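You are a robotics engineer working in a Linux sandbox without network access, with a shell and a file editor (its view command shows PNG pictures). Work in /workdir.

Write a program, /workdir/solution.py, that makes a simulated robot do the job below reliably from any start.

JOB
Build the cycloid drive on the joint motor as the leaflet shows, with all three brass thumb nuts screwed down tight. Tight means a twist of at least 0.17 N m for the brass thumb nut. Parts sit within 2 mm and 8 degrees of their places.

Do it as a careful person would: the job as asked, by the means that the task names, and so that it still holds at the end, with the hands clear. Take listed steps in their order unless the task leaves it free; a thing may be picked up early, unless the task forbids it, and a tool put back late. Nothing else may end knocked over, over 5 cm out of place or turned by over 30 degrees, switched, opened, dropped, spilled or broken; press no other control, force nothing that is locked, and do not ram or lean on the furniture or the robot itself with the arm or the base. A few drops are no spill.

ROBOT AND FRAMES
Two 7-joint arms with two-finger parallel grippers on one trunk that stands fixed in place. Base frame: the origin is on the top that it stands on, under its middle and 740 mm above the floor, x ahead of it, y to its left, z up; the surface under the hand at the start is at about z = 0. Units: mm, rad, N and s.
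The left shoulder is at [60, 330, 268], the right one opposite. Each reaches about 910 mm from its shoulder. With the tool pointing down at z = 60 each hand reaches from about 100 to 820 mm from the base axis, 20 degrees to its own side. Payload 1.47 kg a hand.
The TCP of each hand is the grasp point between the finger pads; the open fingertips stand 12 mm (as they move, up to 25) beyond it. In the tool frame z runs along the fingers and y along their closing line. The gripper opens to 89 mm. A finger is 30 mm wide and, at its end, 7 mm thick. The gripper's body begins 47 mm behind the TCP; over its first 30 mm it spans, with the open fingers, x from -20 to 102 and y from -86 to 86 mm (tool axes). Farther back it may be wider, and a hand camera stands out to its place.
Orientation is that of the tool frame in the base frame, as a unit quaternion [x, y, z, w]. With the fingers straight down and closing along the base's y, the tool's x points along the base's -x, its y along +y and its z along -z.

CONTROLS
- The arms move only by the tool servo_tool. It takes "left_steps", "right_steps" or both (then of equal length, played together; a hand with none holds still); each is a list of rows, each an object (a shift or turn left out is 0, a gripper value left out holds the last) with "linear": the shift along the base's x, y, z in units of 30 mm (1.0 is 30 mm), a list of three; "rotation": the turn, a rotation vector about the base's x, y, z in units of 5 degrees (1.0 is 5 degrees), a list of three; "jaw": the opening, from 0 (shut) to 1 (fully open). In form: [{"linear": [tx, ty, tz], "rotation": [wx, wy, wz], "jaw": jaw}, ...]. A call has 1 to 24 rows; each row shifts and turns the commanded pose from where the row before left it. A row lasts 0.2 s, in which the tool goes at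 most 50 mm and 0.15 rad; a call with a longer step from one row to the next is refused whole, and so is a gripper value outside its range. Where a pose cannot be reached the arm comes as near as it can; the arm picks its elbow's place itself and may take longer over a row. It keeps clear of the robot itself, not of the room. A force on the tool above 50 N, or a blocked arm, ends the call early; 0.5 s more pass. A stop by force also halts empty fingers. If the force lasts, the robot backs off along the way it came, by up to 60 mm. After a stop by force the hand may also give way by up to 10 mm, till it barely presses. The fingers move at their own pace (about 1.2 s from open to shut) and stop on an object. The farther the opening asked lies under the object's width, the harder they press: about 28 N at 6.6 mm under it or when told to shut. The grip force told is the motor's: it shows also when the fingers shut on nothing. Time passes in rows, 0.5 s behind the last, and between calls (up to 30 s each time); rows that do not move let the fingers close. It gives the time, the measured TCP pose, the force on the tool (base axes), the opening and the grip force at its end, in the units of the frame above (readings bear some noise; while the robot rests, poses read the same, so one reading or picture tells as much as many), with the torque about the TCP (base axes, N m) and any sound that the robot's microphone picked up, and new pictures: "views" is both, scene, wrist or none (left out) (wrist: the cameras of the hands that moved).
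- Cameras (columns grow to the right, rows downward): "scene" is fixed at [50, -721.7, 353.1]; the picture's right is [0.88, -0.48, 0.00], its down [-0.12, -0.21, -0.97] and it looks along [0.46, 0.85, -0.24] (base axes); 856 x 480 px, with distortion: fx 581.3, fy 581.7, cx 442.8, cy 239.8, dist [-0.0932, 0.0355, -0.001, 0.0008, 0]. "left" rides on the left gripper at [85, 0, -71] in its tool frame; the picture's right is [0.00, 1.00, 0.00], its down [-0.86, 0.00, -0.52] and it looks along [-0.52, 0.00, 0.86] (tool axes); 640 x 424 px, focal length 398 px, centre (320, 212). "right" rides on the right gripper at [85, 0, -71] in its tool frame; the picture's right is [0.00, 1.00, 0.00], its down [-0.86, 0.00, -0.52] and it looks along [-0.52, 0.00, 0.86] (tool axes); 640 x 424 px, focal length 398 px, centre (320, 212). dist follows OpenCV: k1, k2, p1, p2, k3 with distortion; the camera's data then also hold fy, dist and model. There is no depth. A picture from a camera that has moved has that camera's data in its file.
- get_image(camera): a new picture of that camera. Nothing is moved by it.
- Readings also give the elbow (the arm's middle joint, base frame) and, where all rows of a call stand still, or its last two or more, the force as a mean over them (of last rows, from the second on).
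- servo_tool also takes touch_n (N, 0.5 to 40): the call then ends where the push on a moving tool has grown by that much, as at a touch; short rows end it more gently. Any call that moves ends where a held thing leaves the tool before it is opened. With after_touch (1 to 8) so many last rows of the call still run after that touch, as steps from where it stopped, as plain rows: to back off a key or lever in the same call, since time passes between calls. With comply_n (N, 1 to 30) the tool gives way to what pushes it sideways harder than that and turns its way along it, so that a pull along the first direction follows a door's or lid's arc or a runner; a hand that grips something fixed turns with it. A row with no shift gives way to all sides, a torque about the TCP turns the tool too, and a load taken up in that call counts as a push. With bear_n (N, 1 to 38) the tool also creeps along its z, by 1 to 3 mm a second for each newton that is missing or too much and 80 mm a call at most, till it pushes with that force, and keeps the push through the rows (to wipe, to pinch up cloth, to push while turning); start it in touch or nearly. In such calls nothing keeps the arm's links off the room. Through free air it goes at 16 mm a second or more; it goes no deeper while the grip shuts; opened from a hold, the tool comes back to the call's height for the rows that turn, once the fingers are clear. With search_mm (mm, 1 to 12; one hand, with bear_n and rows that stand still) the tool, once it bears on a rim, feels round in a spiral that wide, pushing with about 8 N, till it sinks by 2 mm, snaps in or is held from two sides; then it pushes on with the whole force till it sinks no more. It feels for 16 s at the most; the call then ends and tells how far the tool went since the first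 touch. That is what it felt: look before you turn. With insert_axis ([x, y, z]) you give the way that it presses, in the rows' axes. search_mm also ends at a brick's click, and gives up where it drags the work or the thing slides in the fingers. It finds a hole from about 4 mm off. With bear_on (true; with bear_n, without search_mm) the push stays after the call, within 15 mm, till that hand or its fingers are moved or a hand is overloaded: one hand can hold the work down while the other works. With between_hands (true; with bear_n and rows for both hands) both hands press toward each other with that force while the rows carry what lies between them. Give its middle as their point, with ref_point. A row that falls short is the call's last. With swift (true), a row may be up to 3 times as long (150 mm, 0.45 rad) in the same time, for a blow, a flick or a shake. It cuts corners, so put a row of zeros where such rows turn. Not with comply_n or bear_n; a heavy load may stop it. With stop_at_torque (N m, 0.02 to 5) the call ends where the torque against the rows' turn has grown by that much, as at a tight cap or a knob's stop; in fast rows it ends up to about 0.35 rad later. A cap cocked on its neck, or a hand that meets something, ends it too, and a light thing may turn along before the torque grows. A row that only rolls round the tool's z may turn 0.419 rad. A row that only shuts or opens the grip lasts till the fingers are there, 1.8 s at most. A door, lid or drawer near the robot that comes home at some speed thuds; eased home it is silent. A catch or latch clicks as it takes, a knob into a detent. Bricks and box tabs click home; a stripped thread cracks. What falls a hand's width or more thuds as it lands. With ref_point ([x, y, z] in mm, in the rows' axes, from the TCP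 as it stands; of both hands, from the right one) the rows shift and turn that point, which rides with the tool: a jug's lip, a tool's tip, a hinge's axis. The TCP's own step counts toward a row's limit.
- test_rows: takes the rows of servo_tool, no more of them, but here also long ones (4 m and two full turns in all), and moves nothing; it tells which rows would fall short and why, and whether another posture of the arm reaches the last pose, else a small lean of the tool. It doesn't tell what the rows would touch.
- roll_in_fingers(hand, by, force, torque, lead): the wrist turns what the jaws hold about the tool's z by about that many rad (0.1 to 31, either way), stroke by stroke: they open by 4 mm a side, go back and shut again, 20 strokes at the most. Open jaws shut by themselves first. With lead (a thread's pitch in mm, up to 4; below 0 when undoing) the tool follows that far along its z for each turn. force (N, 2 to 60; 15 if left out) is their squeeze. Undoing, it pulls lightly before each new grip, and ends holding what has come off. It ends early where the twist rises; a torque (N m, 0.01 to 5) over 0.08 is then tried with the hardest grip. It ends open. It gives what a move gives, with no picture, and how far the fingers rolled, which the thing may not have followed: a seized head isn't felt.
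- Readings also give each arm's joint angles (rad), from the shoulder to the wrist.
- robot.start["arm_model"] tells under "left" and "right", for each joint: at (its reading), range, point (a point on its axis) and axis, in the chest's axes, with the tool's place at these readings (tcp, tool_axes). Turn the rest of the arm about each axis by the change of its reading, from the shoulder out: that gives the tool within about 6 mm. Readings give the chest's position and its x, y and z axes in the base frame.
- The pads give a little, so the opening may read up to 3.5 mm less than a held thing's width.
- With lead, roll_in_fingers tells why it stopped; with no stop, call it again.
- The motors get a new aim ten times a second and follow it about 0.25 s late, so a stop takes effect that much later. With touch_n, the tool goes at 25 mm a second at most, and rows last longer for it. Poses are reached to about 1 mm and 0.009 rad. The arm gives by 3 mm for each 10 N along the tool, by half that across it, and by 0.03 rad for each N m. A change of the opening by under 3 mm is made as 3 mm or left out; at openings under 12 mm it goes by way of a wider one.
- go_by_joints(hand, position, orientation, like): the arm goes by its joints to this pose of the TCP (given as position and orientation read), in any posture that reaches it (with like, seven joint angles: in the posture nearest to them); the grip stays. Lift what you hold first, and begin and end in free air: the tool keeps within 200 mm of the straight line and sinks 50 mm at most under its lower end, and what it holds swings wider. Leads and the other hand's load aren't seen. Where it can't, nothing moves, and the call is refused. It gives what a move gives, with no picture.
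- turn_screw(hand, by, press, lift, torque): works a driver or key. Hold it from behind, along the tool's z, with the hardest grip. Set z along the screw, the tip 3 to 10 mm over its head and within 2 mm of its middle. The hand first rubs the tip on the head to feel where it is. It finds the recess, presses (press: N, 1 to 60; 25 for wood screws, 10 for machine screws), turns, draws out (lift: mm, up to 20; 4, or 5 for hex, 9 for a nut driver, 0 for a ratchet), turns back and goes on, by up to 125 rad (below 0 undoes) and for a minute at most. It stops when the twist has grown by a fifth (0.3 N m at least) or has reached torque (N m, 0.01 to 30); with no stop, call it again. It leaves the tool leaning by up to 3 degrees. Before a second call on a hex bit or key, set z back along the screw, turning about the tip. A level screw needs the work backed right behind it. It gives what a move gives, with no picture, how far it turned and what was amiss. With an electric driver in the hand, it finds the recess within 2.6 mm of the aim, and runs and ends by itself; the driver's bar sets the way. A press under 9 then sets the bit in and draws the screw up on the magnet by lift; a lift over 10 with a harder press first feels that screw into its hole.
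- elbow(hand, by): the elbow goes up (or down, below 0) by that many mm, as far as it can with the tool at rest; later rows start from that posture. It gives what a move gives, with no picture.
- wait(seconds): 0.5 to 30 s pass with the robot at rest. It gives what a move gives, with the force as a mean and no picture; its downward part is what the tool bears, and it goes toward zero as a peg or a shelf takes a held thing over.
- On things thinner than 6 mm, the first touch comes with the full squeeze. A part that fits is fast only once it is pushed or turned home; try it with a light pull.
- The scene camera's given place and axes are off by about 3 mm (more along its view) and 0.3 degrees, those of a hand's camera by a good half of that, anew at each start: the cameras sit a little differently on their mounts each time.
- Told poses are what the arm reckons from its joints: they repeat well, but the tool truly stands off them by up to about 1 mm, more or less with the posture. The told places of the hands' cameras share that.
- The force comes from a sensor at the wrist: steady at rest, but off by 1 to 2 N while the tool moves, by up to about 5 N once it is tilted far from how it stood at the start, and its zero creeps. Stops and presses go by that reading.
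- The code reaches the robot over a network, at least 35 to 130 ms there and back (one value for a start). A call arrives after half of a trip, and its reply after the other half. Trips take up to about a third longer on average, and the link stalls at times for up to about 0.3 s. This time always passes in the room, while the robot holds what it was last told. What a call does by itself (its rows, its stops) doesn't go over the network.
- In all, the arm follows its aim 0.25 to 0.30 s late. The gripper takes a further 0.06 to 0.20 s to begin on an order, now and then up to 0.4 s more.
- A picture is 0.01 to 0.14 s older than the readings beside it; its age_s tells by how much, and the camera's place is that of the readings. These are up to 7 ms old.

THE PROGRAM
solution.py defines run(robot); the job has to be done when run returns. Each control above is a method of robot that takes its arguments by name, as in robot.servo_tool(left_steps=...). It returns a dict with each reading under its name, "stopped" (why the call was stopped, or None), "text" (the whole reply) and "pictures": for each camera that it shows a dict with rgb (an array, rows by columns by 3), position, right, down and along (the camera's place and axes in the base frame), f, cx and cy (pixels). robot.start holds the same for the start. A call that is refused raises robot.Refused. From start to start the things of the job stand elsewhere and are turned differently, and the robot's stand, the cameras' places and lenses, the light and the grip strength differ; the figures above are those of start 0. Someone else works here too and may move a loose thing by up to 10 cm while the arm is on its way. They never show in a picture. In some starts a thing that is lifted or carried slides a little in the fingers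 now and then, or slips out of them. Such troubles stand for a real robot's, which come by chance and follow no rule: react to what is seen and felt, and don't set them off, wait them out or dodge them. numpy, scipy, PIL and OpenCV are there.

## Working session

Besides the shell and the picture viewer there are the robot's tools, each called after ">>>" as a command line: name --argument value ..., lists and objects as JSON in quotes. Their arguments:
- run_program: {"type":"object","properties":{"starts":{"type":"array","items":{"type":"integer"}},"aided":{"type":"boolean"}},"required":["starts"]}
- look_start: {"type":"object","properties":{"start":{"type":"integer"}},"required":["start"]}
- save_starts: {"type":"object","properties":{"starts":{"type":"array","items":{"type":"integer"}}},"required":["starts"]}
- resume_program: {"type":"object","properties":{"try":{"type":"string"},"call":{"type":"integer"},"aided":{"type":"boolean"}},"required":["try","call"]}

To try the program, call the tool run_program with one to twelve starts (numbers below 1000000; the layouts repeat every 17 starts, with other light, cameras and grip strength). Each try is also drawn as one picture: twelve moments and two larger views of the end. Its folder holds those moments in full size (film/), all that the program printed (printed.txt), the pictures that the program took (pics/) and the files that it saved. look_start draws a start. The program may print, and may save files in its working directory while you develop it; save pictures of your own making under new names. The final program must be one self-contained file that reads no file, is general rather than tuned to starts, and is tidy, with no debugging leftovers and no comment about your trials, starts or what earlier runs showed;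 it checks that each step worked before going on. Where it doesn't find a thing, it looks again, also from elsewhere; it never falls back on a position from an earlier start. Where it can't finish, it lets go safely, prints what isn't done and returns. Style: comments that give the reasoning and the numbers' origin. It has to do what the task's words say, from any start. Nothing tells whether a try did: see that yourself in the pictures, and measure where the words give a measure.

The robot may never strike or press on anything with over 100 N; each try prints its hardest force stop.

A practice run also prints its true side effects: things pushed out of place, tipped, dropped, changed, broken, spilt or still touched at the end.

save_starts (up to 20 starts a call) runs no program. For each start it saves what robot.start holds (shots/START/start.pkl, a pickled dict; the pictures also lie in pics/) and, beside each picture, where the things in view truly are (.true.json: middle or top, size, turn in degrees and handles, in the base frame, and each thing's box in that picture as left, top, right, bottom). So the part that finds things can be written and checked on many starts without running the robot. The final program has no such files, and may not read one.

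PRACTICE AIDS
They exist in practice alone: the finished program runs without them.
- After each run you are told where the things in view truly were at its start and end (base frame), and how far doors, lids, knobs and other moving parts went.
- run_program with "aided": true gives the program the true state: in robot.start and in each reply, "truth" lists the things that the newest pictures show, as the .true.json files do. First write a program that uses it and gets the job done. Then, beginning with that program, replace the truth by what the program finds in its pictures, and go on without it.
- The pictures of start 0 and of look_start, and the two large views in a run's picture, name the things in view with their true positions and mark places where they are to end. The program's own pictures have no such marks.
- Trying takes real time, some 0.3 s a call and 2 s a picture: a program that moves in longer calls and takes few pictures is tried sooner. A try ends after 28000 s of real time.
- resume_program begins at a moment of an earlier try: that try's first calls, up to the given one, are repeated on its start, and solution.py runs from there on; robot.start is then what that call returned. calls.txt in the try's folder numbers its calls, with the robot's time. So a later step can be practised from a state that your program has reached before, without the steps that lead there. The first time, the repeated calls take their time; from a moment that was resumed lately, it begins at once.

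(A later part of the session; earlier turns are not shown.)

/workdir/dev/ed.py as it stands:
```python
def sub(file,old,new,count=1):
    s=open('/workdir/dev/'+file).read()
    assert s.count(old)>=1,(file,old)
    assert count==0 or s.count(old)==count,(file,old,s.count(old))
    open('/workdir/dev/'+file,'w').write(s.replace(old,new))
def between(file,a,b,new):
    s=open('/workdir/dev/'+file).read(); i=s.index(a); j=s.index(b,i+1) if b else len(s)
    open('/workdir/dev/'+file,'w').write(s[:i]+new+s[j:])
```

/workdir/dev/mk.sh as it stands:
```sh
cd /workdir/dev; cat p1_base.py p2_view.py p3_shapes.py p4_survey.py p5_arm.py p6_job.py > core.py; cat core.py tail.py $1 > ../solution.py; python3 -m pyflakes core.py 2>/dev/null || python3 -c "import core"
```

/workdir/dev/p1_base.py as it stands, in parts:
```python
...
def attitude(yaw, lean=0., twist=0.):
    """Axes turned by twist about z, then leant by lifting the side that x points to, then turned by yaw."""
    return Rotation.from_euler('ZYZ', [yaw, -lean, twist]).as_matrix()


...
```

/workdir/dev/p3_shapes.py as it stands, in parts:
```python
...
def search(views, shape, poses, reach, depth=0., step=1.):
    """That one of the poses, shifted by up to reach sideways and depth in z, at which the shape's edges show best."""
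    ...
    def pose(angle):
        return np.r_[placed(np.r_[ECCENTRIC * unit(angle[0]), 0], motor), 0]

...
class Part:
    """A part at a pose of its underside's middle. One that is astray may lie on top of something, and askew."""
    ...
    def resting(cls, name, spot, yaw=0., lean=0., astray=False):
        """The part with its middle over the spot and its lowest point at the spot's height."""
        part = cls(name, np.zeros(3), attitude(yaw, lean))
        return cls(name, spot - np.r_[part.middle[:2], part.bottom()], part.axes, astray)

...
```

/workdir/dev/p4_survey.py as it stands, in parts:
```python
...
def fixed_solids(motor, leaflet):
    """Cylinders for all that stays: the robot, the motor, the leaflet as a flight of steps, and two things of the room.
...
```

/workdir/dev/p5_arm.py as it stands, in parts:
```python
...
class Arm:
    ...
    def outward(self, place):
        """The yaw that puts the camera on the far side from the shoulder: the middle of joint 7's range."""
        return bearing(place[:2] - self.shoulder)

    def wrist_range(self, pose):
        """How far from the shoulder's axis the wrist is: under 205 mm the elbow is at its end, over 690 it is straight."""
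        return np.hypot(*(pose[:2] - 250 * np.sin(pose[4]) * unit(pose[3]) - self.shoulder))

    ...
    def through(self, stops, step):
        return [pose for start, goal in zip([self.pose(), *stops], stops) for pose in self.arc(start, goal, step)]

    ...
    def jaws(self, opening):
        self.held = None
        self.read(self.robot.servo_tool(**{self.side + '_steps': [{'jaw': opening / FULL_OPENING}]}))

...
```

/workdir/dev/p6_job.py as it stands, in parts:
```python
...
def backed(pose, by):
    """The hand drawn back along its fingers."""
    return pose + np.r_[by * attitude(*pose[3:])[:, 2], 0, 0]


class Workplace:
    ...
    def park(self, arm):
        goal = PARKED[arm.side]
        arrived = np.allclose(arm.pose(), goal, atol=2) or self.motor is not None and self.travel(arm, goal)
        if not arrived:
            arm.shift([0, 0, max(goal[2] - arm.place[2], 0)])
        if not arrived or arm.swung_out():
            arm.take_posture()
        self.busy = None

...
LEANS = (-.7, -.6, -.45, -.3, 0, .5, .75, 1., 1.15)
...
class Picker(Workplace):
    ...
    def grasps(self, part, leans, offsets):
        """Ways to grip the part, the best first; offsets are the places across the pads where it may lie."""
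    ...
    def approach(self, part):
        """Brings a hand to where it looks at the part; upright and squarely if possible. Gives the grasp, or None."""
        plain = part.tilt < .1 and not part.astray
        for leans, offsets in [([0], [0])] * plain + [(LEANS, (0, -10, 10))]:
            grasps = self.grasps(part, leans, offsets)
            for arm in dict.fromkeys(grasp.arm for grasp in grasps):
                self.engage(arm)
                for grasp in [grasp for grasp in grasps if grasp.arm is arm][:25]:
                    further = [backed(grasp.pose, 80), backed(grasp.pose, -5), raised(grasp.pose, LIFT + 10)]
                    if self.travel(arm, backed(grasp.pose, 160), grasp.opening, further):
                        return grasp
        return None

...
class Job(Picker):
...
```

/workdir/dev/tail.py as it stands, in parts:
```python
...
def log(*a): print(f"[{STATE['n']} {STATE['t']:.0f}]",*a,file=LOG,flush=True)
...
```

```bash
        parts = sorted((part for part in self.loose if part.name == name), key=lambda part: np.hypot(*(part.place[:2] - self.motor[:2])))
        for part in parts:
            grasp = self.approach(part)
            if grasp:
                break
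        else:
            self.mistaken = self.mistaken[-2:] + parts[:1]
            raise Missed
        arm = grasp.arm
        found, pose = self.examine(grasp, part)
        self.loose[self.loose.index(part)] = found
        if pose is not None:
            near = backed(pose, 45)
            arm.home_in(near)
            if not arm.shift(np.r_[(pose - near)[:2], pose[2] - arm.place[2]], step=5, touch_n=6):
                arm.jaws(0)
                if abs(arm.opening - grasp.width + 1) < 3:
                    self.loose.remove(found)
                    held = found.held_at(arm.place, arm.axes)
                    arm.held, arm.span = held.moved([0, -held.middle[1], 0], np.eye(3)), arm.opening  # the pads centre it
                    arm.shift([0, 0, 45 if found.astray or name == 'hub' else LIFT])  # the hub's pins show from 40 mm up
                    return arm
                arm.jaws(grasp.opening)
            self.failed.append((pose[:3], attitude(*pose[3:])))
        arm.go([backed(arm.pose(), 100)])
        return None

    def set_aside(self, arm):
        """Puts the held part down, upright if it can, at a free place where an upright hand can take it."""
        held, start, solids = arm.held, arm.pose(), self.solids()
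        opening, size = arm.span + 12, np.linalg.norm(held.points() - held.middle, axis=1).max()
        spots = [np.r_[arm.shoulder + radius * unit(angle), 5] for radius in range(260, 540, 30) for angle in np.arange(-1.3, 1.3, .1)]
        spots = [spot for spot in spots if spot[0] > 180 and gap(spot[None], solids - [0, 0, -size, 10, -10]) > 30]
        for _, lean, rest in lowerings(held, arm.span)[:3]:
            places = []
            for spot, turn in product(spots, np.arange(-2, 2.1, .5)):
                yaw = arm.outward(spot) + turn
                part = held.moved(np.zeros(3), attitude(yaw, lean))
                down = np.r_[spot[:2] - part.middle[:2], max(-part.bottom(), tip_depth(arm.span, lean) + 1.5), yaw, lean]
                if 250 < arm.wrist_range(down) < 600:
                    places.append((np.hypot(*(down - start)[:2]) + 60 * abs(yaw - start[3]) + 40 * abs(turn), down, spot, part))
            clear = (place[1:] for place in sorted(places, key=lambda place: place[0])
                     if self.clearance(hand_points(opening), [place[1], backed(place[1], 80)], solids) > 6)
            for down, spot, part in islice(clear, 0, 60, 3):
                if self.travel(arm, raised(down, LIFT), then=[raised(down, -4), backed(down, 80)]):
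                    arm.shift([0, 0, -LIFT - 2], step=2, touch_n=3)
                    arm.jaws(opening)
                    arm.go([backed(down, 80)], step=20)
                    self.loose.append(Part.resting(held.name, spot * [1, 1, 0], part.pose[3] if rest else part.heading, rest))
                    return
        raise Trouble(f'there is no free place to put the {held.name} down')


# ---------------------------------------------------------------- the job

class Job(Picker):
    @staticmethod
    def measure(arm, reach, depth, spread, swing=0.):
        """Finds how the part sits in the fingers. Of the two, a shift along x or z, one has to be taken as known."""
        turns = np.linspace(-swing, swing, 2 * int(swing / .05) + 1)
        part, share = arm.held.located([arm.look().in_hand()], reach, spread, depth, turns)
        if share > .3:
            arm.held = part

    @staticmethod
    def hand_for(held, seat, yaw):
        """The upright hand's pose that brings the held part to its seat."""
        return np.r_[seat.place - attitude(yaw) @ held.place, yaw, 0]

    def carry(self, arm, seat):
        """Brings the held part over its seat, with the fingers turned to where they have room. Tells whether it did."""
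        held, kind, solids, start, outward = arm.held, seat.kind, self.solids(), arm.pose(), arm.outward(seat.place)
        yaws = outward + wrap(seat.heading - held.heading - outward + np.arange(0, TURN - .01, kind.period or TURN / 48))
        hand = hand_points(kind.width + 5)
        hand = hand[hand[:, 2] > 1 - tip_reach(kind.width)]  # the tips themselves come close to what the part rests on

        def cost(yaw):
            room = self.clearance(hand, [self.hand_for(held, seat, yaw)], solids)
            return abs(yaw - outward) + .3 * abs(yaw - start[3]) - 3 * min(room, 3.5)

        for yaw in sorted(yaws[abs(yaws - outward) < 2.4], key=cost)[:12]:
            down = self.hand_for(held, seat, yaw)
            over = max(self.headroom(self.bulk(arm), down, solids) - down[2], kind.entry + MARGIN - kind.seat)
            if self.travel(arm, raised(down, over), then=[down]):
                return True
        return False

    def insert(self, arm, seat):
        """Lowers the part onto its seat by touch. Tells whether it got there."""
        kind, hover = seat.kind, arm.pose()
        for _ in range(2):
            self.measure(arm, 1, 6, (.4, .4, 3, 0, .004))  # on the way it may have slid down in the fingers
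            yaw = hover[3] + (wrap(seat.heading - arm.held.heading - hover[3], kind.period) if kind.period else 0)
            down = self.hand_for(arm.held, seat, yaw)
            entry = raised(down, kind.entry + 5 - kind.seat)
            if not arm.go([raised(down, max(hover[2], entry[2]) - down[2]), entry], step=5, touch_n=6):
                arm.home_in(entry)
                arm.shift([0, 0, down[2] - 3 - arm.place[2]], step=3, touch_n=4)
            if arm.place[2] > down[2] + 2.5:
                arm.read(self.robot.servo_tool(**{arm.side + '_steps': [{}] * 4}, bear_n=12, search_mm=3), anew=True)
            off = arm.place - down[:3]
            if -6 < off[2] <= 2.5 and np.hypot(*off[:2]) < 4:  # deeper or farther off, it sank beside its pin
                return True
            arm.shift([0, 0, hover[2] - arm.place[2]], step=10)
        return False

    def screw_down(self, arm):
        """The thread is M6 x 1, and the nut runs down some 5 turns. 0.25 N m leaves room above the 0.17 asked."""
        arm.held = None
        for _ in range(8):
            stopped = arm.read(self.robot.roll_in_fingers(hand=arm.side, by=25, force=15, torque=.25, lead=1), anew=True)
            if stopped:
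                return 'twist' in stopped
        return False

    def put_on(self, arm, at, yaw):
        """Brings the held part to its place on the motor and leaves it there. Gives it as it is seen to sit, or None."""
        name, kind = arm.held.name, arm.held.kind
        self.measure(arm, 3, 0, (1, .5, .3, 0, .05), kind.period / 2)
        seat = Part(name, placed(np.r_[at, kind.seat], arm.motor), attitude(arm.motor[3] + yaw))
        if not (self.carry(arm, seat) and self.insert(arm, seat)):
            return None
        tight = True
        if name == 'nut':
            tight = self.screw_down(arm)
            seat = Part(name, np.r_[seat.place[:2], 77], seat.axes)  # on the cover's arm
        else:
            arm.jaws(kind.width + 5)
        arm.shift([0, 0, (170 if name == 'hub' else 150) - arm.place[2]])
        part, share = seat.located([arm.look()], 1, (.5, .5, 2, 0, .05))
        if not (tight and share > .3 and abs(part.place[2] - seat.place[2]) < 3):
            raise Missed
        return Part(name, seat.place, part.axes)

    def build(self, name, at, yaw=0.):
        """Puts one part on the motor; at and yaw are its place in the motor's frame."""
        for _ in range(14):
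            try:
                arm = self.pick(name)
                if not arm:
                    continue
                # Only a part that was taken squarely from the table sits in the fingers as it has to on the motor.
                square = arm.held.pose[4] < .1 and abs(arm.pose()[4]) < .1 and abs(arm.held.middle[0]) < 3 and not arm.held.astray
                part = square and self.put_on(arm, at, yaw)
                if part:
                    self.built.append(part)
                    self.wanted[name] -= 1
                    return part
                self.set_aside(arm)
            except Missed:
                self.survey()
        raise Trouble(f'the {name} could not be put in its place')

    def assemble(self):
        for arm in self.arms[::-1]:  # the right one first: it starts in the middle, in the left one's way
            self.park(arm)
        self.survey()
        for pin in PINS:
            self.build('roller', pin)
        # Along the cam the disc has a hollow against the rollers; it turns back by a seventh of the cam's turn.
        cam = bearing(self.cam)
        self.build('small bearing', ECCENTRIC * unit(cam))
        disc = self.build('disc', ECCENTRIC * unit(cam), (np.pi - cam) / 7)
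        self.build('hub', (0, 0), disc.heading - self.motor[3])  # its pins go into the holes, one in each lobe
        self.build('large bearing', (0, 0))
        self.build('cover', (0, 0))
        for post in POSTS:
            self.build('nut', post)

    def clear_hands(self):
        """Puts down what a hand still holds, where it is if there is no better place, and parks it."""
        arm = self.busy
        if arm:
            with suppress(Trouble, Missed):
                if arm.held:
                    self.set_aside(arm)
            with suppress(Missed):
                if arm.held:
                    arm.shift([0, 0, -arm.place[2]], step=5, touch_n=3)
                    arm.jaws(arm.span + 6)
            self.park(arm)


def run(robot):
    job = Job(robot)
    try:
        job.assemble()
        print('The drive is built and its three nuts are tight.')
    except (Trouble, robot.Refused) as trouble:
        print(f'Not finished: {trouble}. Still to be put on:', {name: count for name, count in job.wanted.items() if count})
    with suppress(robot.Refused):
        job.clear_hands()
E
python3 - <<'E'
from ed import *
sub('p1_base.py','from collections import namedtuple\n','from collections import namedtuple\nfrom contextlib import suppress\nfrom functools import lru_cache\nfrom itertools import cycle, islice, product\n')
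sub('p1_base.py','def hand_points','@lru_cache\ndef hand_points')
sub('p4_survey.py',"return np.r_[places[i, 0, 0], yaws[j]], score.max()","return np.r_[places[i, 0, 0], yaws[j]]")
E
cat > tail.py <<'E'


# ======== development logging
import pickle, time
np.set_printoptions(suppress=True, precision=2, linewidth=200)
LOG=open('log.txt','w'); PICS={}; TRUTH={}; STATE={'t':0,'n':0}
def log(*a): print(f"[{STATE['n']} {STATE['t']:.0f}]",*a,file=LOG,flush=True)
def _wrap(owner,name,show):
    f=owner[name] if isinstance(owner,dict) else getattr(owner,name)
    def g(*a,**k):
        try: r=f(*a,**k)
        except (Missed,Trouble) as e:
            if not getattr(e,'told',0): log(name,'RAISED',repr(e)); e.told=1
            raise
        m=show(r,*a,**k)
        if m is not None: log(name,m)
        return r
    if isinstance(owner,dict): owner[name]=g
    else: setattr(owner,name,g)
class Spy:
    def __init__(s,r): s.r=r; s.start=r.start; s.Refused=r.Refused
    def __getattr__(s,n):
        def f(**k):
            try: o=getattr(s.r,n)(**k)
            except s.Refused as e: log('REFUSED',n,e); raise
            STATE['t']=o.get('t',STATE['t']); STATE['n']+=1
            for t in o.get('truth',[]) or []: TRUTH[t['name'],tuple(t['centre']),t['yaw'],t.get('tilt')]=dict(t,n=STATE['n'])
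            side=k.get('hand') or ('left' if 'left_steps' in k else 'right')
            if 'left_elbow' in o: STATE['elbow']=max(STATE.get('elbow',-999),o['left_elbow'][1])
            if n=='get_image': STATE['pic']=o['pictures'][k['camera']]; STATE['truth']=o.get('truth')
            elif n=='test_rows':
                if 'every' not in o['text']: log('  test',side,o['text'][:110])
            elif o.get('stopped') or n not in('servo_tool','wait') or 'sound' in o['text']:
                log('  ',n,side,{a:b for a,b in k.items() if 'steps' not in a and a not in('hand','position','orientation','like')},o[side+'_position'],o[side+'_force'],o[side+'_gripper_width'],(o['stopped'] or '')[:90],[l for l in o['text'].split('\n') if any(w in l for w in ('sound','rolled','went'))])
            return o
        return f
def _look(v,arm):
    p=dict(STATE['pic']); p.update(tcp=arm.place,axes=arm.axes,w=arm.opening,side=arm.side,mount=arm.mount,truth=STATE['truth']); PICS[STATE['n']]=p; v.n=STATE['n']
_wrap(Arm,'look',_look)
def _d(p): return f'{p.name}{"*"*p.astray} {p.middle} tilt {p.tilt:.2f} yaw {p.pose[3] if p.tilt>.5 else p.heading:.2f}'
def _located(r,part,views,*a,**k):
    v=views[-1]; hand=bool(np.linalg.norm(v.eye[:2]-[85,0])<8)
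    PICS[v.n].setdefault('fits',[]).append((part.name,part.pose,r[0].pose,r[1],hand))
    return f'{"hand " if hand else ""}{_d(r[0])} d {r[0].middle-part.middle} share {r[1]:.2f}'
_wrap(Part,'located',_located)
_wrap(Part,'identified',lambda r,p,*a:f'{_d(r[0])} share {r[1]:.2f}')
_wrap(Arm,'home_in',lambda r,a,g:f'{a.place-g[:3]}' if abs((a.place-g[:3])[:2]).max()>.6 else None)
_wrap(Arm,'play',lambda r,a,*b,**k:f'{r} {a.place}' if r and 'short' in r else None)
_wrap(Workplace,'calibrate',lambda r,j,a:f'{a.side} motor {a.motor[:2]} {a.motor[3]:.4f} mount {a.mount} cam {np.degrees(bearing(j.cam)):.1f} leaflet {j.leaflet}')
_wrap(Workplace,'sort_out',lambda r,j,v:f'{len(j.loose)}/{sum(j.wanted.values())} '+' '.join(f'{p.name[:2]}({p.pose[0]:.0f},{p.pose[1]:.0f})' for p in j.loose))
_wrap(globals(),'likeliest',lambda r,n,*a:f'{n} {np.array(r)}')
_wrap(Workplace,'hunt',lambda r,j,n,v:_d(j.loose[-1]) if j.loose else 'nothing')
_wrap(Workplace,'travel',lambda r,j,a,g,*b,**k:None if r else f'no {a.side} {g}')
_wrap(Picker,'approach',lambda r,j,p:_d(p)+(f' {r.arm.side} {r.pose} cost {r.cost:.1f} q {r.arm.joints}' if r else ' NONE'))
_wrap(Picker,'examine',lambda r,*a:'REPLAN' if r[1] is None else None)
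_wrap(Picker,'pick',lambda r,j,n:f'{_d(r.held)} w {r.opening} at {r.place}' if r else 'None')
_wrap(Picker,'set_aside',lambda r,j,a:f'{_d(j.loose[-1])} hand {a.pose()}')
_wrap(Job,'carry',lambda r,j,a,s:None if r else 'False')
_wrap(Job,'insert',lambda r,j,a,s:f'{s.name} {r} yaw {a.yaw:.2f} off {a.place+a.axes@a.held.place-s.place} w {a.opening}')
_wrap(Job,'put_on',lambda r,*a:None)
_run=run
def run(robot):
    t0=time.process_time()
    try: _run(Spy(robot))
    finally:
        for p in PICS.values(): p['rgb']=cv2.imencode('.png',p['rgb'])[1]
        pickle.dump((PICS,list(TRUTH.values())),open('P.pkl','wb')); log('cpu',round(time.process_time()-t0),'elbow y',STATE.get('elbow'))
E
cat > brief.sh <<'E'
for d in "$@"; do echo "== $d"; grep -v "   test" /workdir/runs/$d/log.txt | awk '
/calibrate/ {if (ENVIRON["CAL"]) print substr($0,1,150); next}
/sort_out/ {print $1,$2,$3,$4; next}
/left the tool|False|RAISED|REFUSED|REPLAN|NONE|set_aside|hunt|pick None|cpu|fell short|sound|blocked|above 50/ {print substr($0,1,190); next}
/roll_in/ {s=$0; sub(/\{.*\}/,"",s); if (ENVIRON["ROLL"]) print substr(s,1,200); next}
/ identified | located hand/ {if ($NF<0.5) print substr($0,1,150); next}
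/search_mm/ {n++}
/go_by_joints/ {g++}
END {print "searches",n+0,"joints",g+0}'; done
E
sh mk.sh; wc core.py
```

```text
 1274  8715 66091 core.py
```

```bash
cd /workdir/dev; python3 - <<'E'
from ed import *
sub('p6_job.py',"np.allclose(arm.pose(), goal, atol=2)","np.allclose(arm.place, goal[:3], atol=2)")
E
sh mk.sh
```

```text
(no output)
```

>>> run_program --starts '[0]' --aided true

```text
start 0: the program crashed; ended at 356 s after 310 calls; force stops 0; side effects: none; picture: runs/018_start0/film.png
truly, at the start (base frame, mm): bronze roller middle [397.0, 255.0, 7.0], turned -110.0 degrees; bronze roller middle [221.0, 187.0, 7.0], turned 35.0 degrees; bronze roller middle [553.0, 264.0, 7.0], turned 132.0 degrees; bronze roller middle [360.0, 454.0, 7.0], turned 80.0 degrees; bronze roller middle [363.0, 354.0, 7.0], turned -90.0 degrees; bronze roller middle [425.0, 188.0, 7.0], turned -5.0 degrees; small bearing middle [266.0, -175.0, 7.0], turned 74.0 degrees; large bearing middle [488.0, 16.0, 5.0], turned -72.0 degrees; lobed disc middle [332.0, -166.0, 9.0], turned -86.0 degrees; output hub middle [174.0, -219.0, 25.0], turned 143.0 degrees; three-armed cover middle [471.0, -170.0, 9.0], turned -89.0 degrees; brass thumb nut middle [198.0, -113.0, 7.0], turned 128.0 degrees; brass thumb nut middle [421.0, 373.0, 7.0], turned -65.0 degrees; brass thumb nut middle [262.0, 131.0, 7.0], turned -130.0 degrees; cycloid drive leaflet middle [657.0, -69.0, 133.0], turned -88.0 degrees
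truly, at the end (base frame, mm): bronze roller middle [307.0, 58.0, 53.0], turned -154.0 degrees; bronze roller middle [335.0, 70.0, 53.0], turned 35.0 degrees; bronze roller middle [295.0, 30.0, 53.0], turned 102.0 degrees; bronze roller middle [375.0, 30.0, 53.0], turned 136.0 degrees; bronze roller middle [360.0, 454.0, 7.0], turned 80.0 degrees; bronze roller middle [382.0, 191.0, 7.0], turned 166.0 degrees; bronze roller middle [363.0, 58.0, 53.0], turned -23.0 degrees; small bearing middle [266.0, -175.0, 7.0], turned 74.0 degrees; large bearing middle [488.0, 16.0, 5.0], turned -72.0 degrees; lobed disc middle [332.0, -166.0, 9.0], turned -86.0 degrees; output hub middle [174.0, -219.0, 25.0], turned 143.0 degrees; three-armed cover middle [471.0, -170.0, 9.0], turned -89.0 degrees; brass thumb nut middle [198.0, -113.0, 7.0], turned 128.0 degrees; brass thumb nut middle [421.0, 373.0, 7.0], turned -65.0 degrees; brass thumb nut middle [262.0, 131.0, 7.0], turned -130.0 degrees; cycloid drive leaflet middle [657.0, -69.0, 133.0], turned -88.0 degrees
Traceback (most recent call last):
  File "solution.py", line 1338, in run
    try: _run(Spy(robot))
         ~~~~^^^^^^^^^^^^
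  File "solution.py", line 1269, in run
    job.assemble()
    ~~~~~~~~~~~~^^
  File "solution.py", line 1241, in assemble
    self.build('roller', pin)
    ~~~~~~~~~~^^^^^^^^^^^^^^^
  File "solution.py", line 1221, in build
    arm = self.pick(name)
  File "solution.py", line 1285, in g
    try: r=f(*a,**k)
           ~^^^^^^^^
  File "solution.py", line 1085, in pick
    grasp = self.approach(part)
  File "solution.py", line 1285, in g
    try: r=f(*a,**k)
           ~^^^^^^^^
  File "solution.py", line 1053, in approach
    for leans, offsets in [([0], [0])] * plain + [(LEANS, (0, -10, 10))]:
                          ~~~~~~~~~~~~~^~~~~~~
TypeError: can't multiply sequence by non-int of type 'numpy.bool'
```

```bash
cd /workdir/dev; python3 - <<'E'
from ed import *
sub('p6_job.py',"""        plain = part.tilt < .1 and not part.astray
        for leans, offsets in [([0], [0])] * plain + [(LEANS, (0, -10, 10))]:""","""        squarely = [([0], [0])] if part.tilt < .1 and not part.astray else []
        for leans, offsets in squarely + [(LEANS, (0, -10, 10))]:""")
E
sh mk.sh; cut -c1-200 ../runs/018_start0/log.txt | head -40;  cut -c1-200 ../runs/018_start0/log.txt | tail -40
```

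```text
[2 4]    go_by_joints right {} [400.2, -340.2, 359.9] [-0.1, 0.1, 0.0] 88.7  []
[4 10]    go_by_joints left {} [400.0, 340.1, 359.8] [-0.1, 0.0, 0.3] 88.7  []
[47 60] calibrate left motor [335.42  29.93] -0.0000 mount [ 0.12 -1.05 -0.93  1.27 -0.48 -0.32] cam -80.2 leaflet [564.   -70.     0.     0.03]
[50 67]    go_by_joints left {} [400.3, 340.2, 360.0] [-0.2, -0.7, 0.5] 0.0  []
[66 86] calibrate right motor [335.02  29.9 ] 0.0001 mount [ 0.2  -2.53 -0.43  0.94  0.41  0.22] cam -77.0 leaflet [564.   -70.     0.     0.03]
[66 86] likeliest hub [   1.04  174.   -218.      0.  ]
[66 86] likeliest large bearing [  1.72 488.    16.     0.  ]
[66 86] likeliest small bearing [   1.3  266.  -176.     0. ]
[66 86] sort_out 16/16 co(457,-169) di(333,-167) nu(198,-114) nu(262,131) nu(421,375) ro(392,136) ro(397,255) ro(424,188) ro(553,265) ro(363,355) ro(221,188) ro(359,455) ro(102,257) hu(174,-218) la(48
[70 101]    go_by_joints right {} [400.2, -340.1, 359.6] [0.4, 0.1, 0.0] 0.0  []
[72 106] approach roller [391.94 136.05   7.  ] tilt 0.00 yaw -0.72 left [391.94 136.05  28.1    1.57   0.  ] cost -5.7 q [-0.668, -0.543, 1.093, 2.381, 0.539, 1.101, 1.656]
[74 107] located roller [392.16 136.06   7.  ] tilt 0.00 yaw -0.00 d [0.22 0.02 0.  ] share 0.86
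[74 107] located roller [392.05 136.68   6.99] tilt 1.57 yaw -0.01 d [ 0.11  0.63 -0.01] share 0.44
[74 107] identified roller [392.16 136.06   7.  ] tilt 0.00 yaw -0.00 share 0.86
[77 110] located roller [392.26 136.08   7.01] tilt 0.00 yaw -0.00 d [0.1  0.02 0.01] share 0.82
[77 110] located roller [391.88 134.56   7.  ] tilt 1.57 yaw 2.99 d [-0.28 -1.5   0.  ] share 0.53
[77 110] identified roller [392.26 136.08   7.01] tilt 0.00 yaw -0.00 share 0.82
[82 117] pick roller [ -0.25   0.   -20.49] tilt 0.00 yaw -1.57 w 13.9 at [392.6 135.8  43.8]
[84 118] located hand roller [ -0.23   0.32 -20.51] tilt 0.00 yaw -1.57 d [ 0.01  0.32 -0.02] share 0.89
[88 124] located hand roller [ -0.28   0.32 -20.66] tilt 0.00 yaw -1.57 d [-0.05  0.   -0.15] share 0.89
[90 128]    servo_tool left {'touch_n': 4} [375.9, 29.7, 73.8] [0.0, -0.7, 0.9] 13.9 stopped in row 10 (left hand): the force on the tool changed by as much as was asked; the  []
[90 128] insert roller True yaw -0.13 off [0.18 0.17 0.14] w 13.9
[94 132] located roller [375.46  30.16  52.67] tilt 0.00 yaw 0.00 d [ 0.04  0.23 -0.33] share 0.77
[97 141]    go_by_joints left {} [399.2, 339.6, 360.1] [-0.8, -0.1, -0.2] 18.9  []
[99 145] approach roller [424.47 188.4    7.  ] tilt 0.00 yaw -0.64 left [424.47 188.4   28.1   -0.26   0.  ] cost -9.7 q [-0.255, -0.258, 0.599, 2.384, 0.169, 0.979, -0.026]
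[101 146] located roller [425.29 188.2    7.  ] tilt 0.00 yaw 0.00 d [ 0.82 -0.2  -0.  ] share 0.86
[101 146] located roller [423.49 188.83   7.  ] tilt 1.57 yaw 1.24 d [-0.98  0.43 -0.  ] share 0.53
[101 146] identified roller [425.29 188.2    7.  ] tilt 0.00 yaw 0.00 share 0.86
[104 148] located roller [425.41 188.21   6.89] tilt 0.00 yaw 0.00 d [ 0.12  0.01 -0.11] share 0.89
[104 148] located roller [423.58 188.9    7.02] tilt 1.57 yaw 1.27 d [-1.7   0.7   0.02] share 0.49
[104 148] identified roller [425.41 188.21   6.89] tilt 0.00 yaw 0.00 share 0.89
[110 157] pick roller [  0.32  -0.   -20.71] tilt 0.00 yaw 0.26 w 13.6 at [425.  188.2  44.3]
[112 158] located hand roller [ -0.71   0.32 -20.74] tilt 0.00 yaw 0.26 d [-1.03  0.32 -0.03] share 0.89
[116 162] located hand roller [ -0.72   0.32 -20.79] tilt 0.00 yaw 0.26 d [-0.01  0.   -0.04] share 0.89
[119 166]    servo_tool left {'touch_n': 4} [364.0, 57.7, 86.7] [-0.3, -0.3, -0.1] 13.6 stopped in row 5 (left hand): the force on the tool changed by as much as was asked; the c []
[120 176]    servo_tool left {'bear_n': 12, 'search_mm': 3} [363.0, 58.0, 71.5] [0.2, 0.0, 1.1] 13.6 stopped in row 4 (left hand): it sank and bears again, or is held from two sides; the comm ['the le
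[120 176] insert roller True yaw -0.66 off [-0.58  0.46 -2.29] w 13.6
[124 180] located roller [363.63  58.14  52.53] tilt 0.00 yaw 0.00 d [-0.08 -0.08 -0.47] share 0.85
[128 190] approach roller [220.66 187.54   7.  ] tilt 0.00 yaw -0.42 left [220.66 187.54  28.1   -0.79   0.  ] cost -7.2 q [0.169, -1.075, 0.485, 2.857, 0.433, 1.326, -0.473]
[130 191] located roller [221.   187.58   7.  ] tilt 0.00 yaw 0.00 d [ 0.34  0.04 -0.  ] share 0.86
[247 285] travel no right [168.59 190.44 163.44  -0.79  -0.6 ]
[248 285]   test right right hand would fall short: row 17, 18 (row 17: the arm would meet the robot's body; short by 40.0 mm and 0.0
[249 285]   test right right hand would fall short: row 15, 16 (row 15: the arm would meet the robot's body; short by 40.0 mm and 0.0
[249 285] travel no right [137.   196.49 175.4   -1.05  -0.45]
[250 285]   test right right hand would fall short: row 17, 18 (row 17: the arm would meet the robot's body; short by 25.0 mm and 0.0
[251 285]   test right right hand would fall short: row 15, 16 (row 15: the arm would meet the robot's body; short by 25.0 mm and 0.0
[251 285] travel no right [196.53 202.4  153.44  -0.52  -0.7 ]
[252 285]   test right right hand would fall short: row 18, 19 (row 18: the arm would meet the robot's body; short by 12.0 mm and 0.0
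[253 285]   test right right hand would fall short: row 20 (row 20: the arm would meet the robot's body; short by 29.0 mm and 0.0 rad
[253 285] travel no right [244.1  218.87 114.83   2.88   1.  ]
[254 285]   test right right hand would fall short: row 19 (row 19: the arm would meet the robot's body; short by 27.0 mm and 0.0 rad
[255 285]   test right right hand would fall short: row 20 (row 20: the arm would meet the robot's body; short by 28.0 mm and 0.0 rad
[255 285] travel no right [257.84 215.18  91.5    2.88   1.15]
[255 285] approach roller [102.12 256.91   7.  ] tilt 0.00 yaw -0.67 NONE
[257 292] approach roller [362.65 354.66   7.  ] tilt 0.00 yaw -0.86 left [362.65 354.66  28.1   -0.     0.  ] cost -6.6 q [-0.031, -0.538, -0.047, 2.653, -0.028, 1.028, -0.065]
[259 293] located roller [363.25 354.17   7.  ] tilt 0.00 yaw -0.00 d [ 0.59 -0.49  0.  ] share 0.88
[259 293] located roller [361.39 354.26   7.  ] tilt 1.57 yaw -1.53 d [-1.27 -0.41  0.  ] share 0.56
[259 293] identified roller [363.25 354.17   7.  ] tilt 0.00 yaw -0.00 share 0.88
[262 295] located roller [363.29 354.29   6.98] tilt 0.00 yaw -0.00 d [ 0.05  0.12 -0.02] share 0.86
[262 295] located roller [362.16 354.07   6.97] tilt 1.57 yaw -1.51 d [-1.08 -0.11 -0.03] share 0.48
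[262 295] identified roller [363.29 354.29   6.98] tilt 0.00 yaw -0.00 share 0.86
[267 302] pick roller [  0.03  -0.   -20.92] tilt 0.00 yaw -0.00 w 13.9 at [363.3 354.   44. ]
[269 304] located hand roller [  0.2    0.3  -20.95] tilt 0.00 yaw -0.00 d [ 0.17  0.3  -0.04] share 0.89
[271 307]    servo_tool left {} [380.1, 153.1, 51.4] [-0.4, -0.8, -0.1] 0.0 stopped in row 14 (left hand): the held thing left the tool; the commanded pose is now the []
[271 307] play RAISED Missed()
[275 315]    go_by_joints left {} [400.0, 340.1, 359.8] [-0.1, -0.5, 0.0] 0.0  []
[301 342] likeliest hub [   0.97  174.   -220.      0.  ]
[301 342] likeliest large bearing [  1.72 488.    16.     0.  ]
[301 342] likeliest small bearing [   1.37  266.   -176.      0.  ]
[301 342] sort_out 11/11 co(459,-165) di(333,-167) nu(261,131) nu(421,375) nu(197,-114) ro(382,192) ro(359,455) ro(102,257) hu(174,-220) la(488,16) sm(266,-176)
[303 350] approach roller [381.75 191.68   7.  ] tilt 0.00 yaw -0.62 left [381.75 191.68  28.1   -0.52   0.  ] cost -7.4 q [-0.033, -0.391, 0.417, 2.513, 0.182, 0.998, -0.267]
[305 352] located roller [381.11 191.99   7.  ] tilt 0.00 yaw -0.00 d [-0.64  0.32  0.  ] share 0.42
[305 352] located roller [382.17 191.86   7.  ] tilt 1.57 yaw -1.80 d [ 0.42  0.18 -0.  ] share 0.87
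[305 352] identified roller [382.17 191.86   7.  ] tilt 1.57 yaw -1.80 share 0.87
[308 354] located roller [382.14 191.38   6.96] tilt 0.00 yaw -0.00 d [-0.03 -0.48 -0.04] share 0.31
[308 354] located roller [382.31 191.6    6.89] tilt 1.57 yaw -1.79 d [ 0.14 -0.26 -0.11] share 0.88
[308 354] identified roller [382.31 191.6    6.89] tilt 1.57 yaw -1.79 share 0.88
[309 355] examine REPLAN
[310 356] pick None
[310 356] cpu 21 elbow y 547.0
```

```bash
cd /workdir/dev; cut -c1-210 ../runs/018_start0/log.txt | sed -n '/^\[1[5-9][0-9] /,/^\[22[0-9] /p' | grep -v "located\|identified" | head -70; head -c 1500 ../runs/018_start0/calls.txt
```

```text
[154 219] approach roller [397.   255.29   7.  ] tilt 0.00 yaw -0.78 left [397.   255.29  28.1   -0.26   0.  ] cost -9.4 q [-0.068, -0.394, 0.271, 2.534, 0.126, 0.99, -0.155]
[163 229] pick roller [ -0.2   -0.   -21.49] tilt 0.00 yaw 0.26 w 13.9 at [398.  255.   44.2]
[172 241]    servo_tool left {'touch_n': 4} [307.3, 57.9, 74.3] [-0.4, -0.7, 0.7] 13.9 stopped in row 10 (left hand): the force on the tool changed by as much as was asked; the  []
[172 241] insert roller True yaw -1.05 off [ 0.34  0.01 -0.36] w 13.9
[178 248] approach roller [553.33 264.75   7.  ] tilt 0.00 yaw -0.73 left [553.33 264.75  28.1   -0.26   0.  ] cost -7.9 q [-0.08, 0.134, 0.22, 1.998, -0.035, 1.012, -0.11]
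[187 258] pick roller [ -0.06  -0.   -21.14] tilt 0.00 yaw 0.26 w 13.9 at [553.8 264.5  44. ]
[197 272]    servo_tool left {'touch_n': 4} [295.7, 29.9, 74.1] [-0.7, -1.0, 0.6] 13.9 stopped in row 10 (left hand): the force on the tool changed by as much as was asked; the  []
[197 272] insert roller True yaw -0.78 off [ 0.61  0.04 -0.26] w 13.9
[202 276]   test left left hand would fall short: row 11, 12 (row 11: the arm would meet the robot's body; short by 27.0 mm and 0.0 
[203 276]   test left left hand would fall short: row 13, 14 (row 13: the arm would meet the robot's body; short by 27.0 mm and 0.0 
[203 276] travel no left [156.63 162.5  153.44  -1.05  -0.7 ]
[204 276]   test left left hand would fall short: row 11, 12 (row 11: the arm would meet the robot's body; short by 32.0 mm and 0.0 
[205 276]   test left left hand would fall short: row 13, 14 (row 13: the arm would meet the robot's body; short by 32.0 mm and 0.0 
[205 276] travel no left [149.12 175.5  163.44  -1.05  -0.6 ]
[206 276]   test left left hand would fall short: row 12, 13 (row 12: the arm would meet the robot's body; short by 24.0 mm and 0.0 
[207 276]   test left left hand would fall short: row 14, 15 (row 14: the arm would meet the robot's body; short by 25.0 mm and 0.0 
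[207 276] travel no left [130.33 151.6  153.44  -1.31  -0.7 ]
[208 276]   test left left hand would fall short: row 10, 11 (row 10: the arm would meet the robot's body; short by 33.0 mm and 0.0 
[209 276]   test left left hand would fall short: row 12, 13 (row 12: the arm would meet the robot's body; short by 33.0 mm and 0.0 
[209 276] travel no left [179.21 179.82 153.44  -0.79  -0.7 ]
[210 276]   test left left hand would fall short: row 11, 12 (row 11: the arm would meet the robot's body; short by 29.0 mm and 0.0 
[211 276]   test left left hand would fall short: row 14, 15 (row 14: the arm would meet the robot's body; short by 29.0 mm and 0.0 
[211 276] travel no left [126.45 166.11 163.44  -1.31  -0.6 ]
[212 276]   test left left hand would fall short: row 10, 11 (row 10: the arm would meet the robot's body; short by 39.0 mm and 0.0 
[213 276]   test left left hand would fall short: row 13, 14 (row 13: the arm would meet the robot's body; short by 39.0 mm and 0.0 
[213 276] travel no left [168.59 190.44 163.44  -0.79  -0.6 ]
[214 276]   test left left hand would fall short: row 13, 14 (row 13: the arm would meet the robot's body; short by 29.0 mm and 0.0 
[215 276]   test left left hand would fall short: row 15, 16 (row 15: the arm would meet the robot's body; short by 29.0 mm and 0.0 
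[215 276] travel no left [102.12 147.89 153.44  -1.57  -0.7 ]
[216 276]   test left left hand would fall short: row 10, 11 (row 10: the arm would meet the robot's body; short by 39.0 mm and 0.0 
[217 276]   test left left hand would fall short: row 13, 14 (row 13: the arm would meet the robot's body; short by 39.0 mm and 0.0 
[217 276] travel no left [196.53 202.4  153.44  -0.52  -0.7 ]
[218 276]   test left left hand would fall short: row 15, 16 (row 15: the arm would meet the robot's body; short by 25.0 mm and 0.0 
[219 276]   test left left hand would fall short: row 16, 17 (row 16: the arm would meet the robot's body; short by 25.0 mm and 0.0 
[219 276] travel no left [257.84 215.18  91.5   -3.4    1.15]
[220 276]   test left left hand would fall short: row 15, 16 (row 15: the arm would meet the robot's body; short by 31.0 mm and 0.0 
1 1.0 s servo_tool
2 4.5 s go_by_joints
3 5.6 s servo_tool
4 9.6 s go_by_joints
5 11.0 s servo_tool
6 12.1 s wait
7 12.2 s get_image
8 14.2 s servo_tool
9 15.3 s wait
10 15.4 s get_image
11 17.2 s servo_tool
12 18.3 s wait
13 18.4 s get_image
14 20.6 s servo_tool
15 21.7 s wait
16 21.8 s get_image
17 22.9 s servo_tool
18 24.7 s servo_tool
19 25.8 s wait
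20 25.9 s get_image
21 27.7 s servo_tool
22 28.8 s wait
23 28.9 s get_image
24 30.9 s servo_tool
25 32.0 s wait
26 32.0 s get_image
27 34.2 s servo_tool
28 35.3 s wait
29 35.3 s get_image
30 36.6 s servo_tool
31 38.0 s test_rows
32 43.5 s servo_tool
33 45.5 s servo_tool
34 46.5 s wait
35 46.6 s get_image
36 46.8 s test_rows
37 50.0 s servo_tool
38 51.0 s wait
39 51.1 s get_image
40 51.2 s test_rows
41 54.4 s servo_tool
42 55.5 s wait
43 55.6 s get_image
44 55.7 s test_rows
45 58.7 s servo_tool
46 59.8 s wait
47 59.9 s get_image
48 61.0 s test_rows
49 65.6 s servo_tool
50 67.0 s go_by_joints
51 67.1 s test_rows
52 72.1 s servo_tool
53 73.2 s wait
54 73.2 s get_image
55 73.5 s test_rows
56 76.5 s servo_tool
57 77.6 s wait
58 77.6 s get_image
59 77.8 s test_rows
60 81.1 s servo_tool
61 82.1 s wait
62 82.2 s get_image
63 82.3 s test_rows
64 85.4 s servo_tool
65 86.4 s wait
66 86.5 s get_image
67 92.2 s test_rows
68 97.7 s servo_tool
69 99.9 s servo_tool
70 101.2 s go_by_joints
71 101.3 s test_rows
72 106.3 s servo_tool
73 107.4 s wait
74 107.4 s get_image
75 108.8 s servo_tool
76 109.9 s wait
77 109.9 s get_image
78 110.9 s servo_
```

```bash
cd /workdir/dev; cat > exp_reach.py <<'E'
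def _run(robot):
    j=Job(robot)
    for a in j.arms[::-1]: j.park(a)
    j.motor=np.array([335,30,0,0.]); j.leaflet=np.array([570,-70,0,0.]); j.fixed=fixed_solids(j.motor,j.leaflet)
    pickle.dump(robot.start['arm_model'],open('model.pkl','wb'))
    part=Part.resting('roller',[102,256,0]); j.loose=[part]
    gs=j.grasps(part,LEANS,(0,-10,10)); seen=set()
    for g in gs:
        key=(g.arm.side,round(g.pose[3],2),g.pose[4])
        if key in seen: continue
        seen.add(key); a=g.arm
        way=a.through([backed(g.pose,160)],35); poses=way[::-1][::len(way)//20+1][::-1]+[backed(g.pose,80),g.pose]
        rows=a.rows([(p[:3],attitude(*p[3:])) for p in poses])
        t=robot.r.test_rows(**{a.side+'_steps':rows})['text']
        log(a.side,g.pose,f'turn {g.pose[3]-a.outward(g.pose):.2f} wr {a.wrist_range(g.pose):.0f} n={len(rows)}',t.replace('\n',' | '))
E
sh mk.sh exp_reach.py
```

```text
(no output)
```

>>> run_program --starts '[0]' --aided true

```text
start 0: the program ran to its end; ended at 13 s after 35 calls; force stops 0; side effects: none; picture: runs/019_start0/film.png
truly, at the start (base frame, mm): bronze roller middle [397.0, 255.0, 7.0], turned -110.0 degrees; bronze roller middle [221.0, 187.0, 7.0], turned 35.0 degrees; bronze roller middle [553.0, 264.0, 7.0], turned 132.0 degrees; bronze roller middle [360.0, 454.0, 7.0], turned 80.0 degrees; bronze roller middle [363.0, 354.0, 7.0], turned -90.0 degrees; bronze roller middle [425.0, 188.0, 7.0], turned -5.0 degrees; small bearing middle [266.0, -175.0, 7.0], turned 74.0 degrees; large bearing middle [488.0, 16.0, 5.0], turned -72.0 degrees; lobed disc middle [332.0, -166.0, 9.0], turned -86.0 degrees; output hub middle [174.0, -219.0, 25.0], turned 143.0 degrees; three-armed cover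 middle [471.0, -170.0, 9.0], turned -89.0 degrees; brass thumb nut middle [198.0, -113.0, 7.0], turned 128.0 degrees; brass thumb nut middle [421.0, 373.0, 7.0], turned -65.0 degrees; brass thumb nut middle [262.0, 131.0, 7.0], turned -130.0 degrees; cycloid drive leaflet middle [657.0, -69.0, 133.0], turned -88.0 degrees
truly, at the end (base frame, mm): bronze roller middle [397.0, 255.0, 7.0], turned -110.0 degrees; bronze roller middle [221.0, 187.0, 7.0], turned 35.0 degrees; bronze roller middle [553.0, 264.0, 7.0], turned 132.0 degrees; bronze roller middle [360.0, 454.0, 7.0], turned 80.0 degrees; bronze roller middle [363.0, 354.0, 7.0], turned -90.0 degrees; bronze roller middle [425.0, 188.0, 7.0], turned -5.0 degrees; small bearing middle [266.0, -175.0, 7.0], turned 74.0 degrees; large bearing middle [488.0, 16.0, 5.0], turned -72.0 degrees; lobed disc middle [332.0, -166.0, 9.0], turned -86.0 degrees; output hub middle [174.0, -219.0, 25.0], turned 143.0 degrees; three-armed cover middle [471.0, -170.0, 9.0], turned -89.0 degrees; brass thumb nut middle [198.0, -113.0, 7.0], turned 128.0 degrees; brass thumb nut middle [421.0, 373.0, 7.0], turned -65.0 degrees; brass thumb nut middle [262.0, 131.0, 7.0], turned -130.0 degrees
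```

```bash
cd /workdir/runs/019_start0; wc -l log.txt; sed -n 3,4p log.txt; sed -e 's/ hand would fall short//; s/the arm would meet the robot.s //; s/ and 0.0 rad//' log.txt | cut -c8-230 | sort | head -70; python3 -c "
import pickle;m=pickle.load(open('model.pkl','rb'));print(m['left'])"
```

```text
34 log.txt
[4 10] left [104.97 250.85  31.06  -1.05  -0.7 ] turn 0.01 wr 252 n=15 every row is in reach
[4 10] left [103.83 252.83  31.39  -1.05  -0.6 ] turn 0.01 wr 230 n=15 every row is in reach
   go_by_joints left {} [400.0, 340.1, 359.8] [-0.1, 0.0, 0.3] 88.7  []
  go_by_joints right {} [400.2, -340.2, 359.9] [-0.1, 0.1, 0.0] 88.7  []
cpu 1 elbow y 279.0
left [102.   250.06  31.06  -1.57  -0.7 ] turn -0.48 wr 245 n=18 left: row 18 (row 18: body; short by 16.0 mm; no clear posture reaches the last pose from here; it does with the tool turned by [0.0, 0.192, 0.175] rad about 
left [102.95 252.46  31.39  -1.31  -0.6 ] turn -0.24 wr 228 n=16 every row is in reach
left [103.54 250.26  31.06  -1.31  -0.7 ] turn -0.24 wr 250 n=16 every row is in reach
left [103.83 252.83  31.39  -1.05  -0.6 ] turn 0.01 wr 230 n=15 every row is in reach
left [104.59 253.41  31.39  -0.79  -0.6 ] turn 0.26 wr 228 n=14 left: row 14 (row 14: body; short by 23.0 mm; no clear posture reaches the last pose from here; it does with the tool turned by [0.297, -0.297, -0.297] rad abo
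left [104.97 250.85  31.06  -1.05  -0.7 ] turn 0.01 wr 252 n=15 every row is in reach
left [106.2  251.8   31.06  -0.79  -0.7 ] turn 0.25 wr 250 n=14 left: row 14 (row 14: body; short by 16.0 mm; no clear posture reaches the last pose from here; it does with the tool turned by [0.279, -0.279, -0.332] rad abo
left [107.15 253.03  31.06  -0.52  -0.7 ] turn 0.50 wr 244 n=13 left: row 13 (row 13: body; short by 36.0 mm; no clear posture reaches the last pose from here)
left [113.93 252.8   28.38  -3.4    1.  ] turn -2.44 wr 289 n=17 left: row 17 (row 17: body; short by 35.0 mm; no clear posture reaches the last pose from here)
left [116.66 252.07  26.14  -3.4    1.15] turn -2.46 wr 309 n=17 left: row 17 (row 17: body; short by 27.0 mm; no clear posture reaches the last pose from here)
left [117.17 256.    26.14  -3.14   1.15] turn -2.23 wr 295 n=16 left: row 16 (row 16: body; short by 45.0 mm; no clear posture reaches the last pose from here)
right [102.09 255.85  31.33  -1.05  -0.45] turn -2.55 wr 501 n=14 right: row 13, 14 (row 13: the arm would meet the other arm; short by 76.0 mm; another posture of the arm reaches the last pose)
right [103.83 249.18  30.79   1.83   0.75] turn 0.34 wr 424 n=13 every row is in reach
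right [103.83 252.83  31.39  -1.05  -0.6 ] turn -2.54 wr 475 n=14 every row is in reach
right [104.59 253.41  31.39  -0.79  -0.6 ] turn -2.28 wr 505 n=14 right: row 14 (row 14: body; short by 21.0 mm; no clear posture reaches the last pose from here; it does with the tool turned by [0.314, -0.314, -0.297] rad 
right [104.97 250.85  31.06  -1.05  -0.7 ] turn -2.54 wr 459 n=13 every row is in reach
right [105.2  244.07  28.38   1.83   1.  ] turn 0.34 wr 384 n=12 every row is in reach
right [105.53 249.88  30.79   2.09   0.75] turn 0.60 wr 452 n=13 every row is in reach
right [105.93 241.34  26.14   1.83   1.15] turn 0.34 wr 366 n=12 every row is in reach
right [106.2  251.8   31.06  -0.79  -0.7 ] turn -2.28 wr 495 n=13 right: row 13 (row 13: body; short by 16.0 mm; no clear posture reaches the last pose from here; it does with the tool turned by [0.279, -0.279, -0.332] rad 
right [107.   251.    30.79   2.36   0.75] turn 0.87 wr 490 n=13 right: row 13 (row 13: body; short by 15.0 mm; no clear posture reaches the last pose from here; it does with the tool turned by [0.454, 0.07, -0.262] rad abo
right [107.15 253.03  31.06  -0.52  -0.7 ] turn -2.01 wr 536 n=14 right: row 14 (row 14: body; short by 35.0 mm; no clear posture reaches the last pose from here)
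right [108.18 245.3   28.38   2.09   1.  ] turn 0.61 wr 422 n=12 every row is in reach
right [109.59 242.86  26.14   2.09   1.15] turn 0.61 wr 409 n=12 every row is in reach
right [110.73 247.27  28.38   2.36   1.  ] turn 0.87 wr 473 n=13 right: row 13 (row 13: body; short by 4.0 mm; no clear posture reaches the last pose from here; it does with the tool turned by [0.209, 0.052, -0.157] rad abo
right [112.7  249.82  28.38   2.62   1.  ] turn 1.14 wr 530 n=14 right: row 14 (row 14: body; short by 19.0 mm; no clear posture reaches the last pose from here; it does with the tool turned by [0.349, 0.227, -0.314] rad ab
right [112.73 245.27  26.14   2.36   1.15] turn 0.88 wr 466 n=13 every row is in reach
right [113.93 252.8   28.38   2.88   1.  ] turn 1.40 wr 588 n=15 right: row 15 (row 15: body; short by 35.0 mm; no clear posture reaches the last pose from here)
right [115.14 248.41  26.14   2.62   1.15] turn 1.14 wr 529 n=14 right: row 14 (row 14: body; short by 14.0 mm; no clear posture reaches the last pose from here; it does with the tool turned by [0.087, -0.052, -0.244] rad a
right [116.66 252.07  26.14   2.88   1.15] turn 1.41 wr 592 n=15 right: row 15 (row 15: body; short by 27.0 mm; no clear posture reaches the last pose from here)
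right [117.17 256.    26.14   3.14   1.15] turn 1.67 wr 652 n=16 right: row 14, 16 (row 14: the arm is stretched; short by 19.0 mm and 0.07 rad; no clear posture reaches the last pose from here)
{'at': [-1.31214, -0.50737, 0.9334, 1.86052, 0.40073, 1.59785, 2.7084], 'range': [[-3.05433, 3.05433], [-2.02458, 2.05949], [-3.05433, 3.05433], [-0.05236, 3.15905], [-3.05433, 3.05433], [-1.65806, 3.10669], [-3.05433, 3.05433]], 'point': [[60.0, 330.0, 0.0], [60.0, 330.0, 0.0], [23.6, 192.4, 256.1], [71.4, 208.0, 271.3], [393.1, 323.2, 352.0], [393.1, 323.2, 352.0], [462.1, 355.1, 255.0]], 'axis': [[0.0, 0.0, -1.0], [-0.9667, 0.2557, 0.0], [0.1243, 0.4697, -0.8741], [-0.3956, 0.8313, 0.3905], [-0.9076, -0.419, -0.0274], [-0.4192, 0.9079, 0.0005], [-0.0001, -0.0006, 1.0]], 'slides': [False, False, False, False, False, False, False], 'tcp': [462.1, 355.2, 105.2], 'tool_axes': [[-1.0, 0.0005, -0.0001], [0.0005, 1.0, 0.0006], [0.0001, 0.0006, -1.0]]}
```

```bash
cd /workdir/dev; cat > exp_reach.py <<'E'
import re
def _run(robot):
    j=Job(robot)
    for a in j.arms[::-1]: j.park(a)
    L,R=j.arms
    d=np.array([102-60,256-330.]); d/=np.linalg.norm(d)
    for op in (88,24):
      for a in j.arms: a.jaws(op)
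      for a,yaw,lean in ((L,-1.05,-.7),(L,-1.2,-.7),(L,-1.05,-.6),(L,-1.05,-.45),(R,2.09,.5),(R,2.09,.75),(R,1.83,.75),(R,2.09,1.),(R,2.09,1.15),(R,.52,0),(R,-1.05,0),(R,2.09,0)):
        out=[]
        for z in (28,40,60,90):
            ds=np.r_[140:100:-8,100:70:-3]
            poses=[np.r_[np.array([60,330])+r*d,z,yaw,lean] for r in ds]
            way=a.through([backed(poses[0],100)],35); way=way[::-1][::len(way)//8+1][::-1]
            rows=a.rows([(p[:3],attitude(*p[3:])) for p in way+poses])
            t=robot.r.test_rows(**{a.side+'_steps':rows})['text']
            m=re.search(r'row (\d+)',t) if 'every' not in t else None
            k=int(m.group(1))-1-len(way) if m else None
            out.append('all' if k is None else 'way' if k<0 else f'{ds[k]}'+('' if 'body' in t else '?'))
        log(op,a.side,yaw,lean,out)
E
sh mk.sh exp_reach.py
```

```text
(no output)
```

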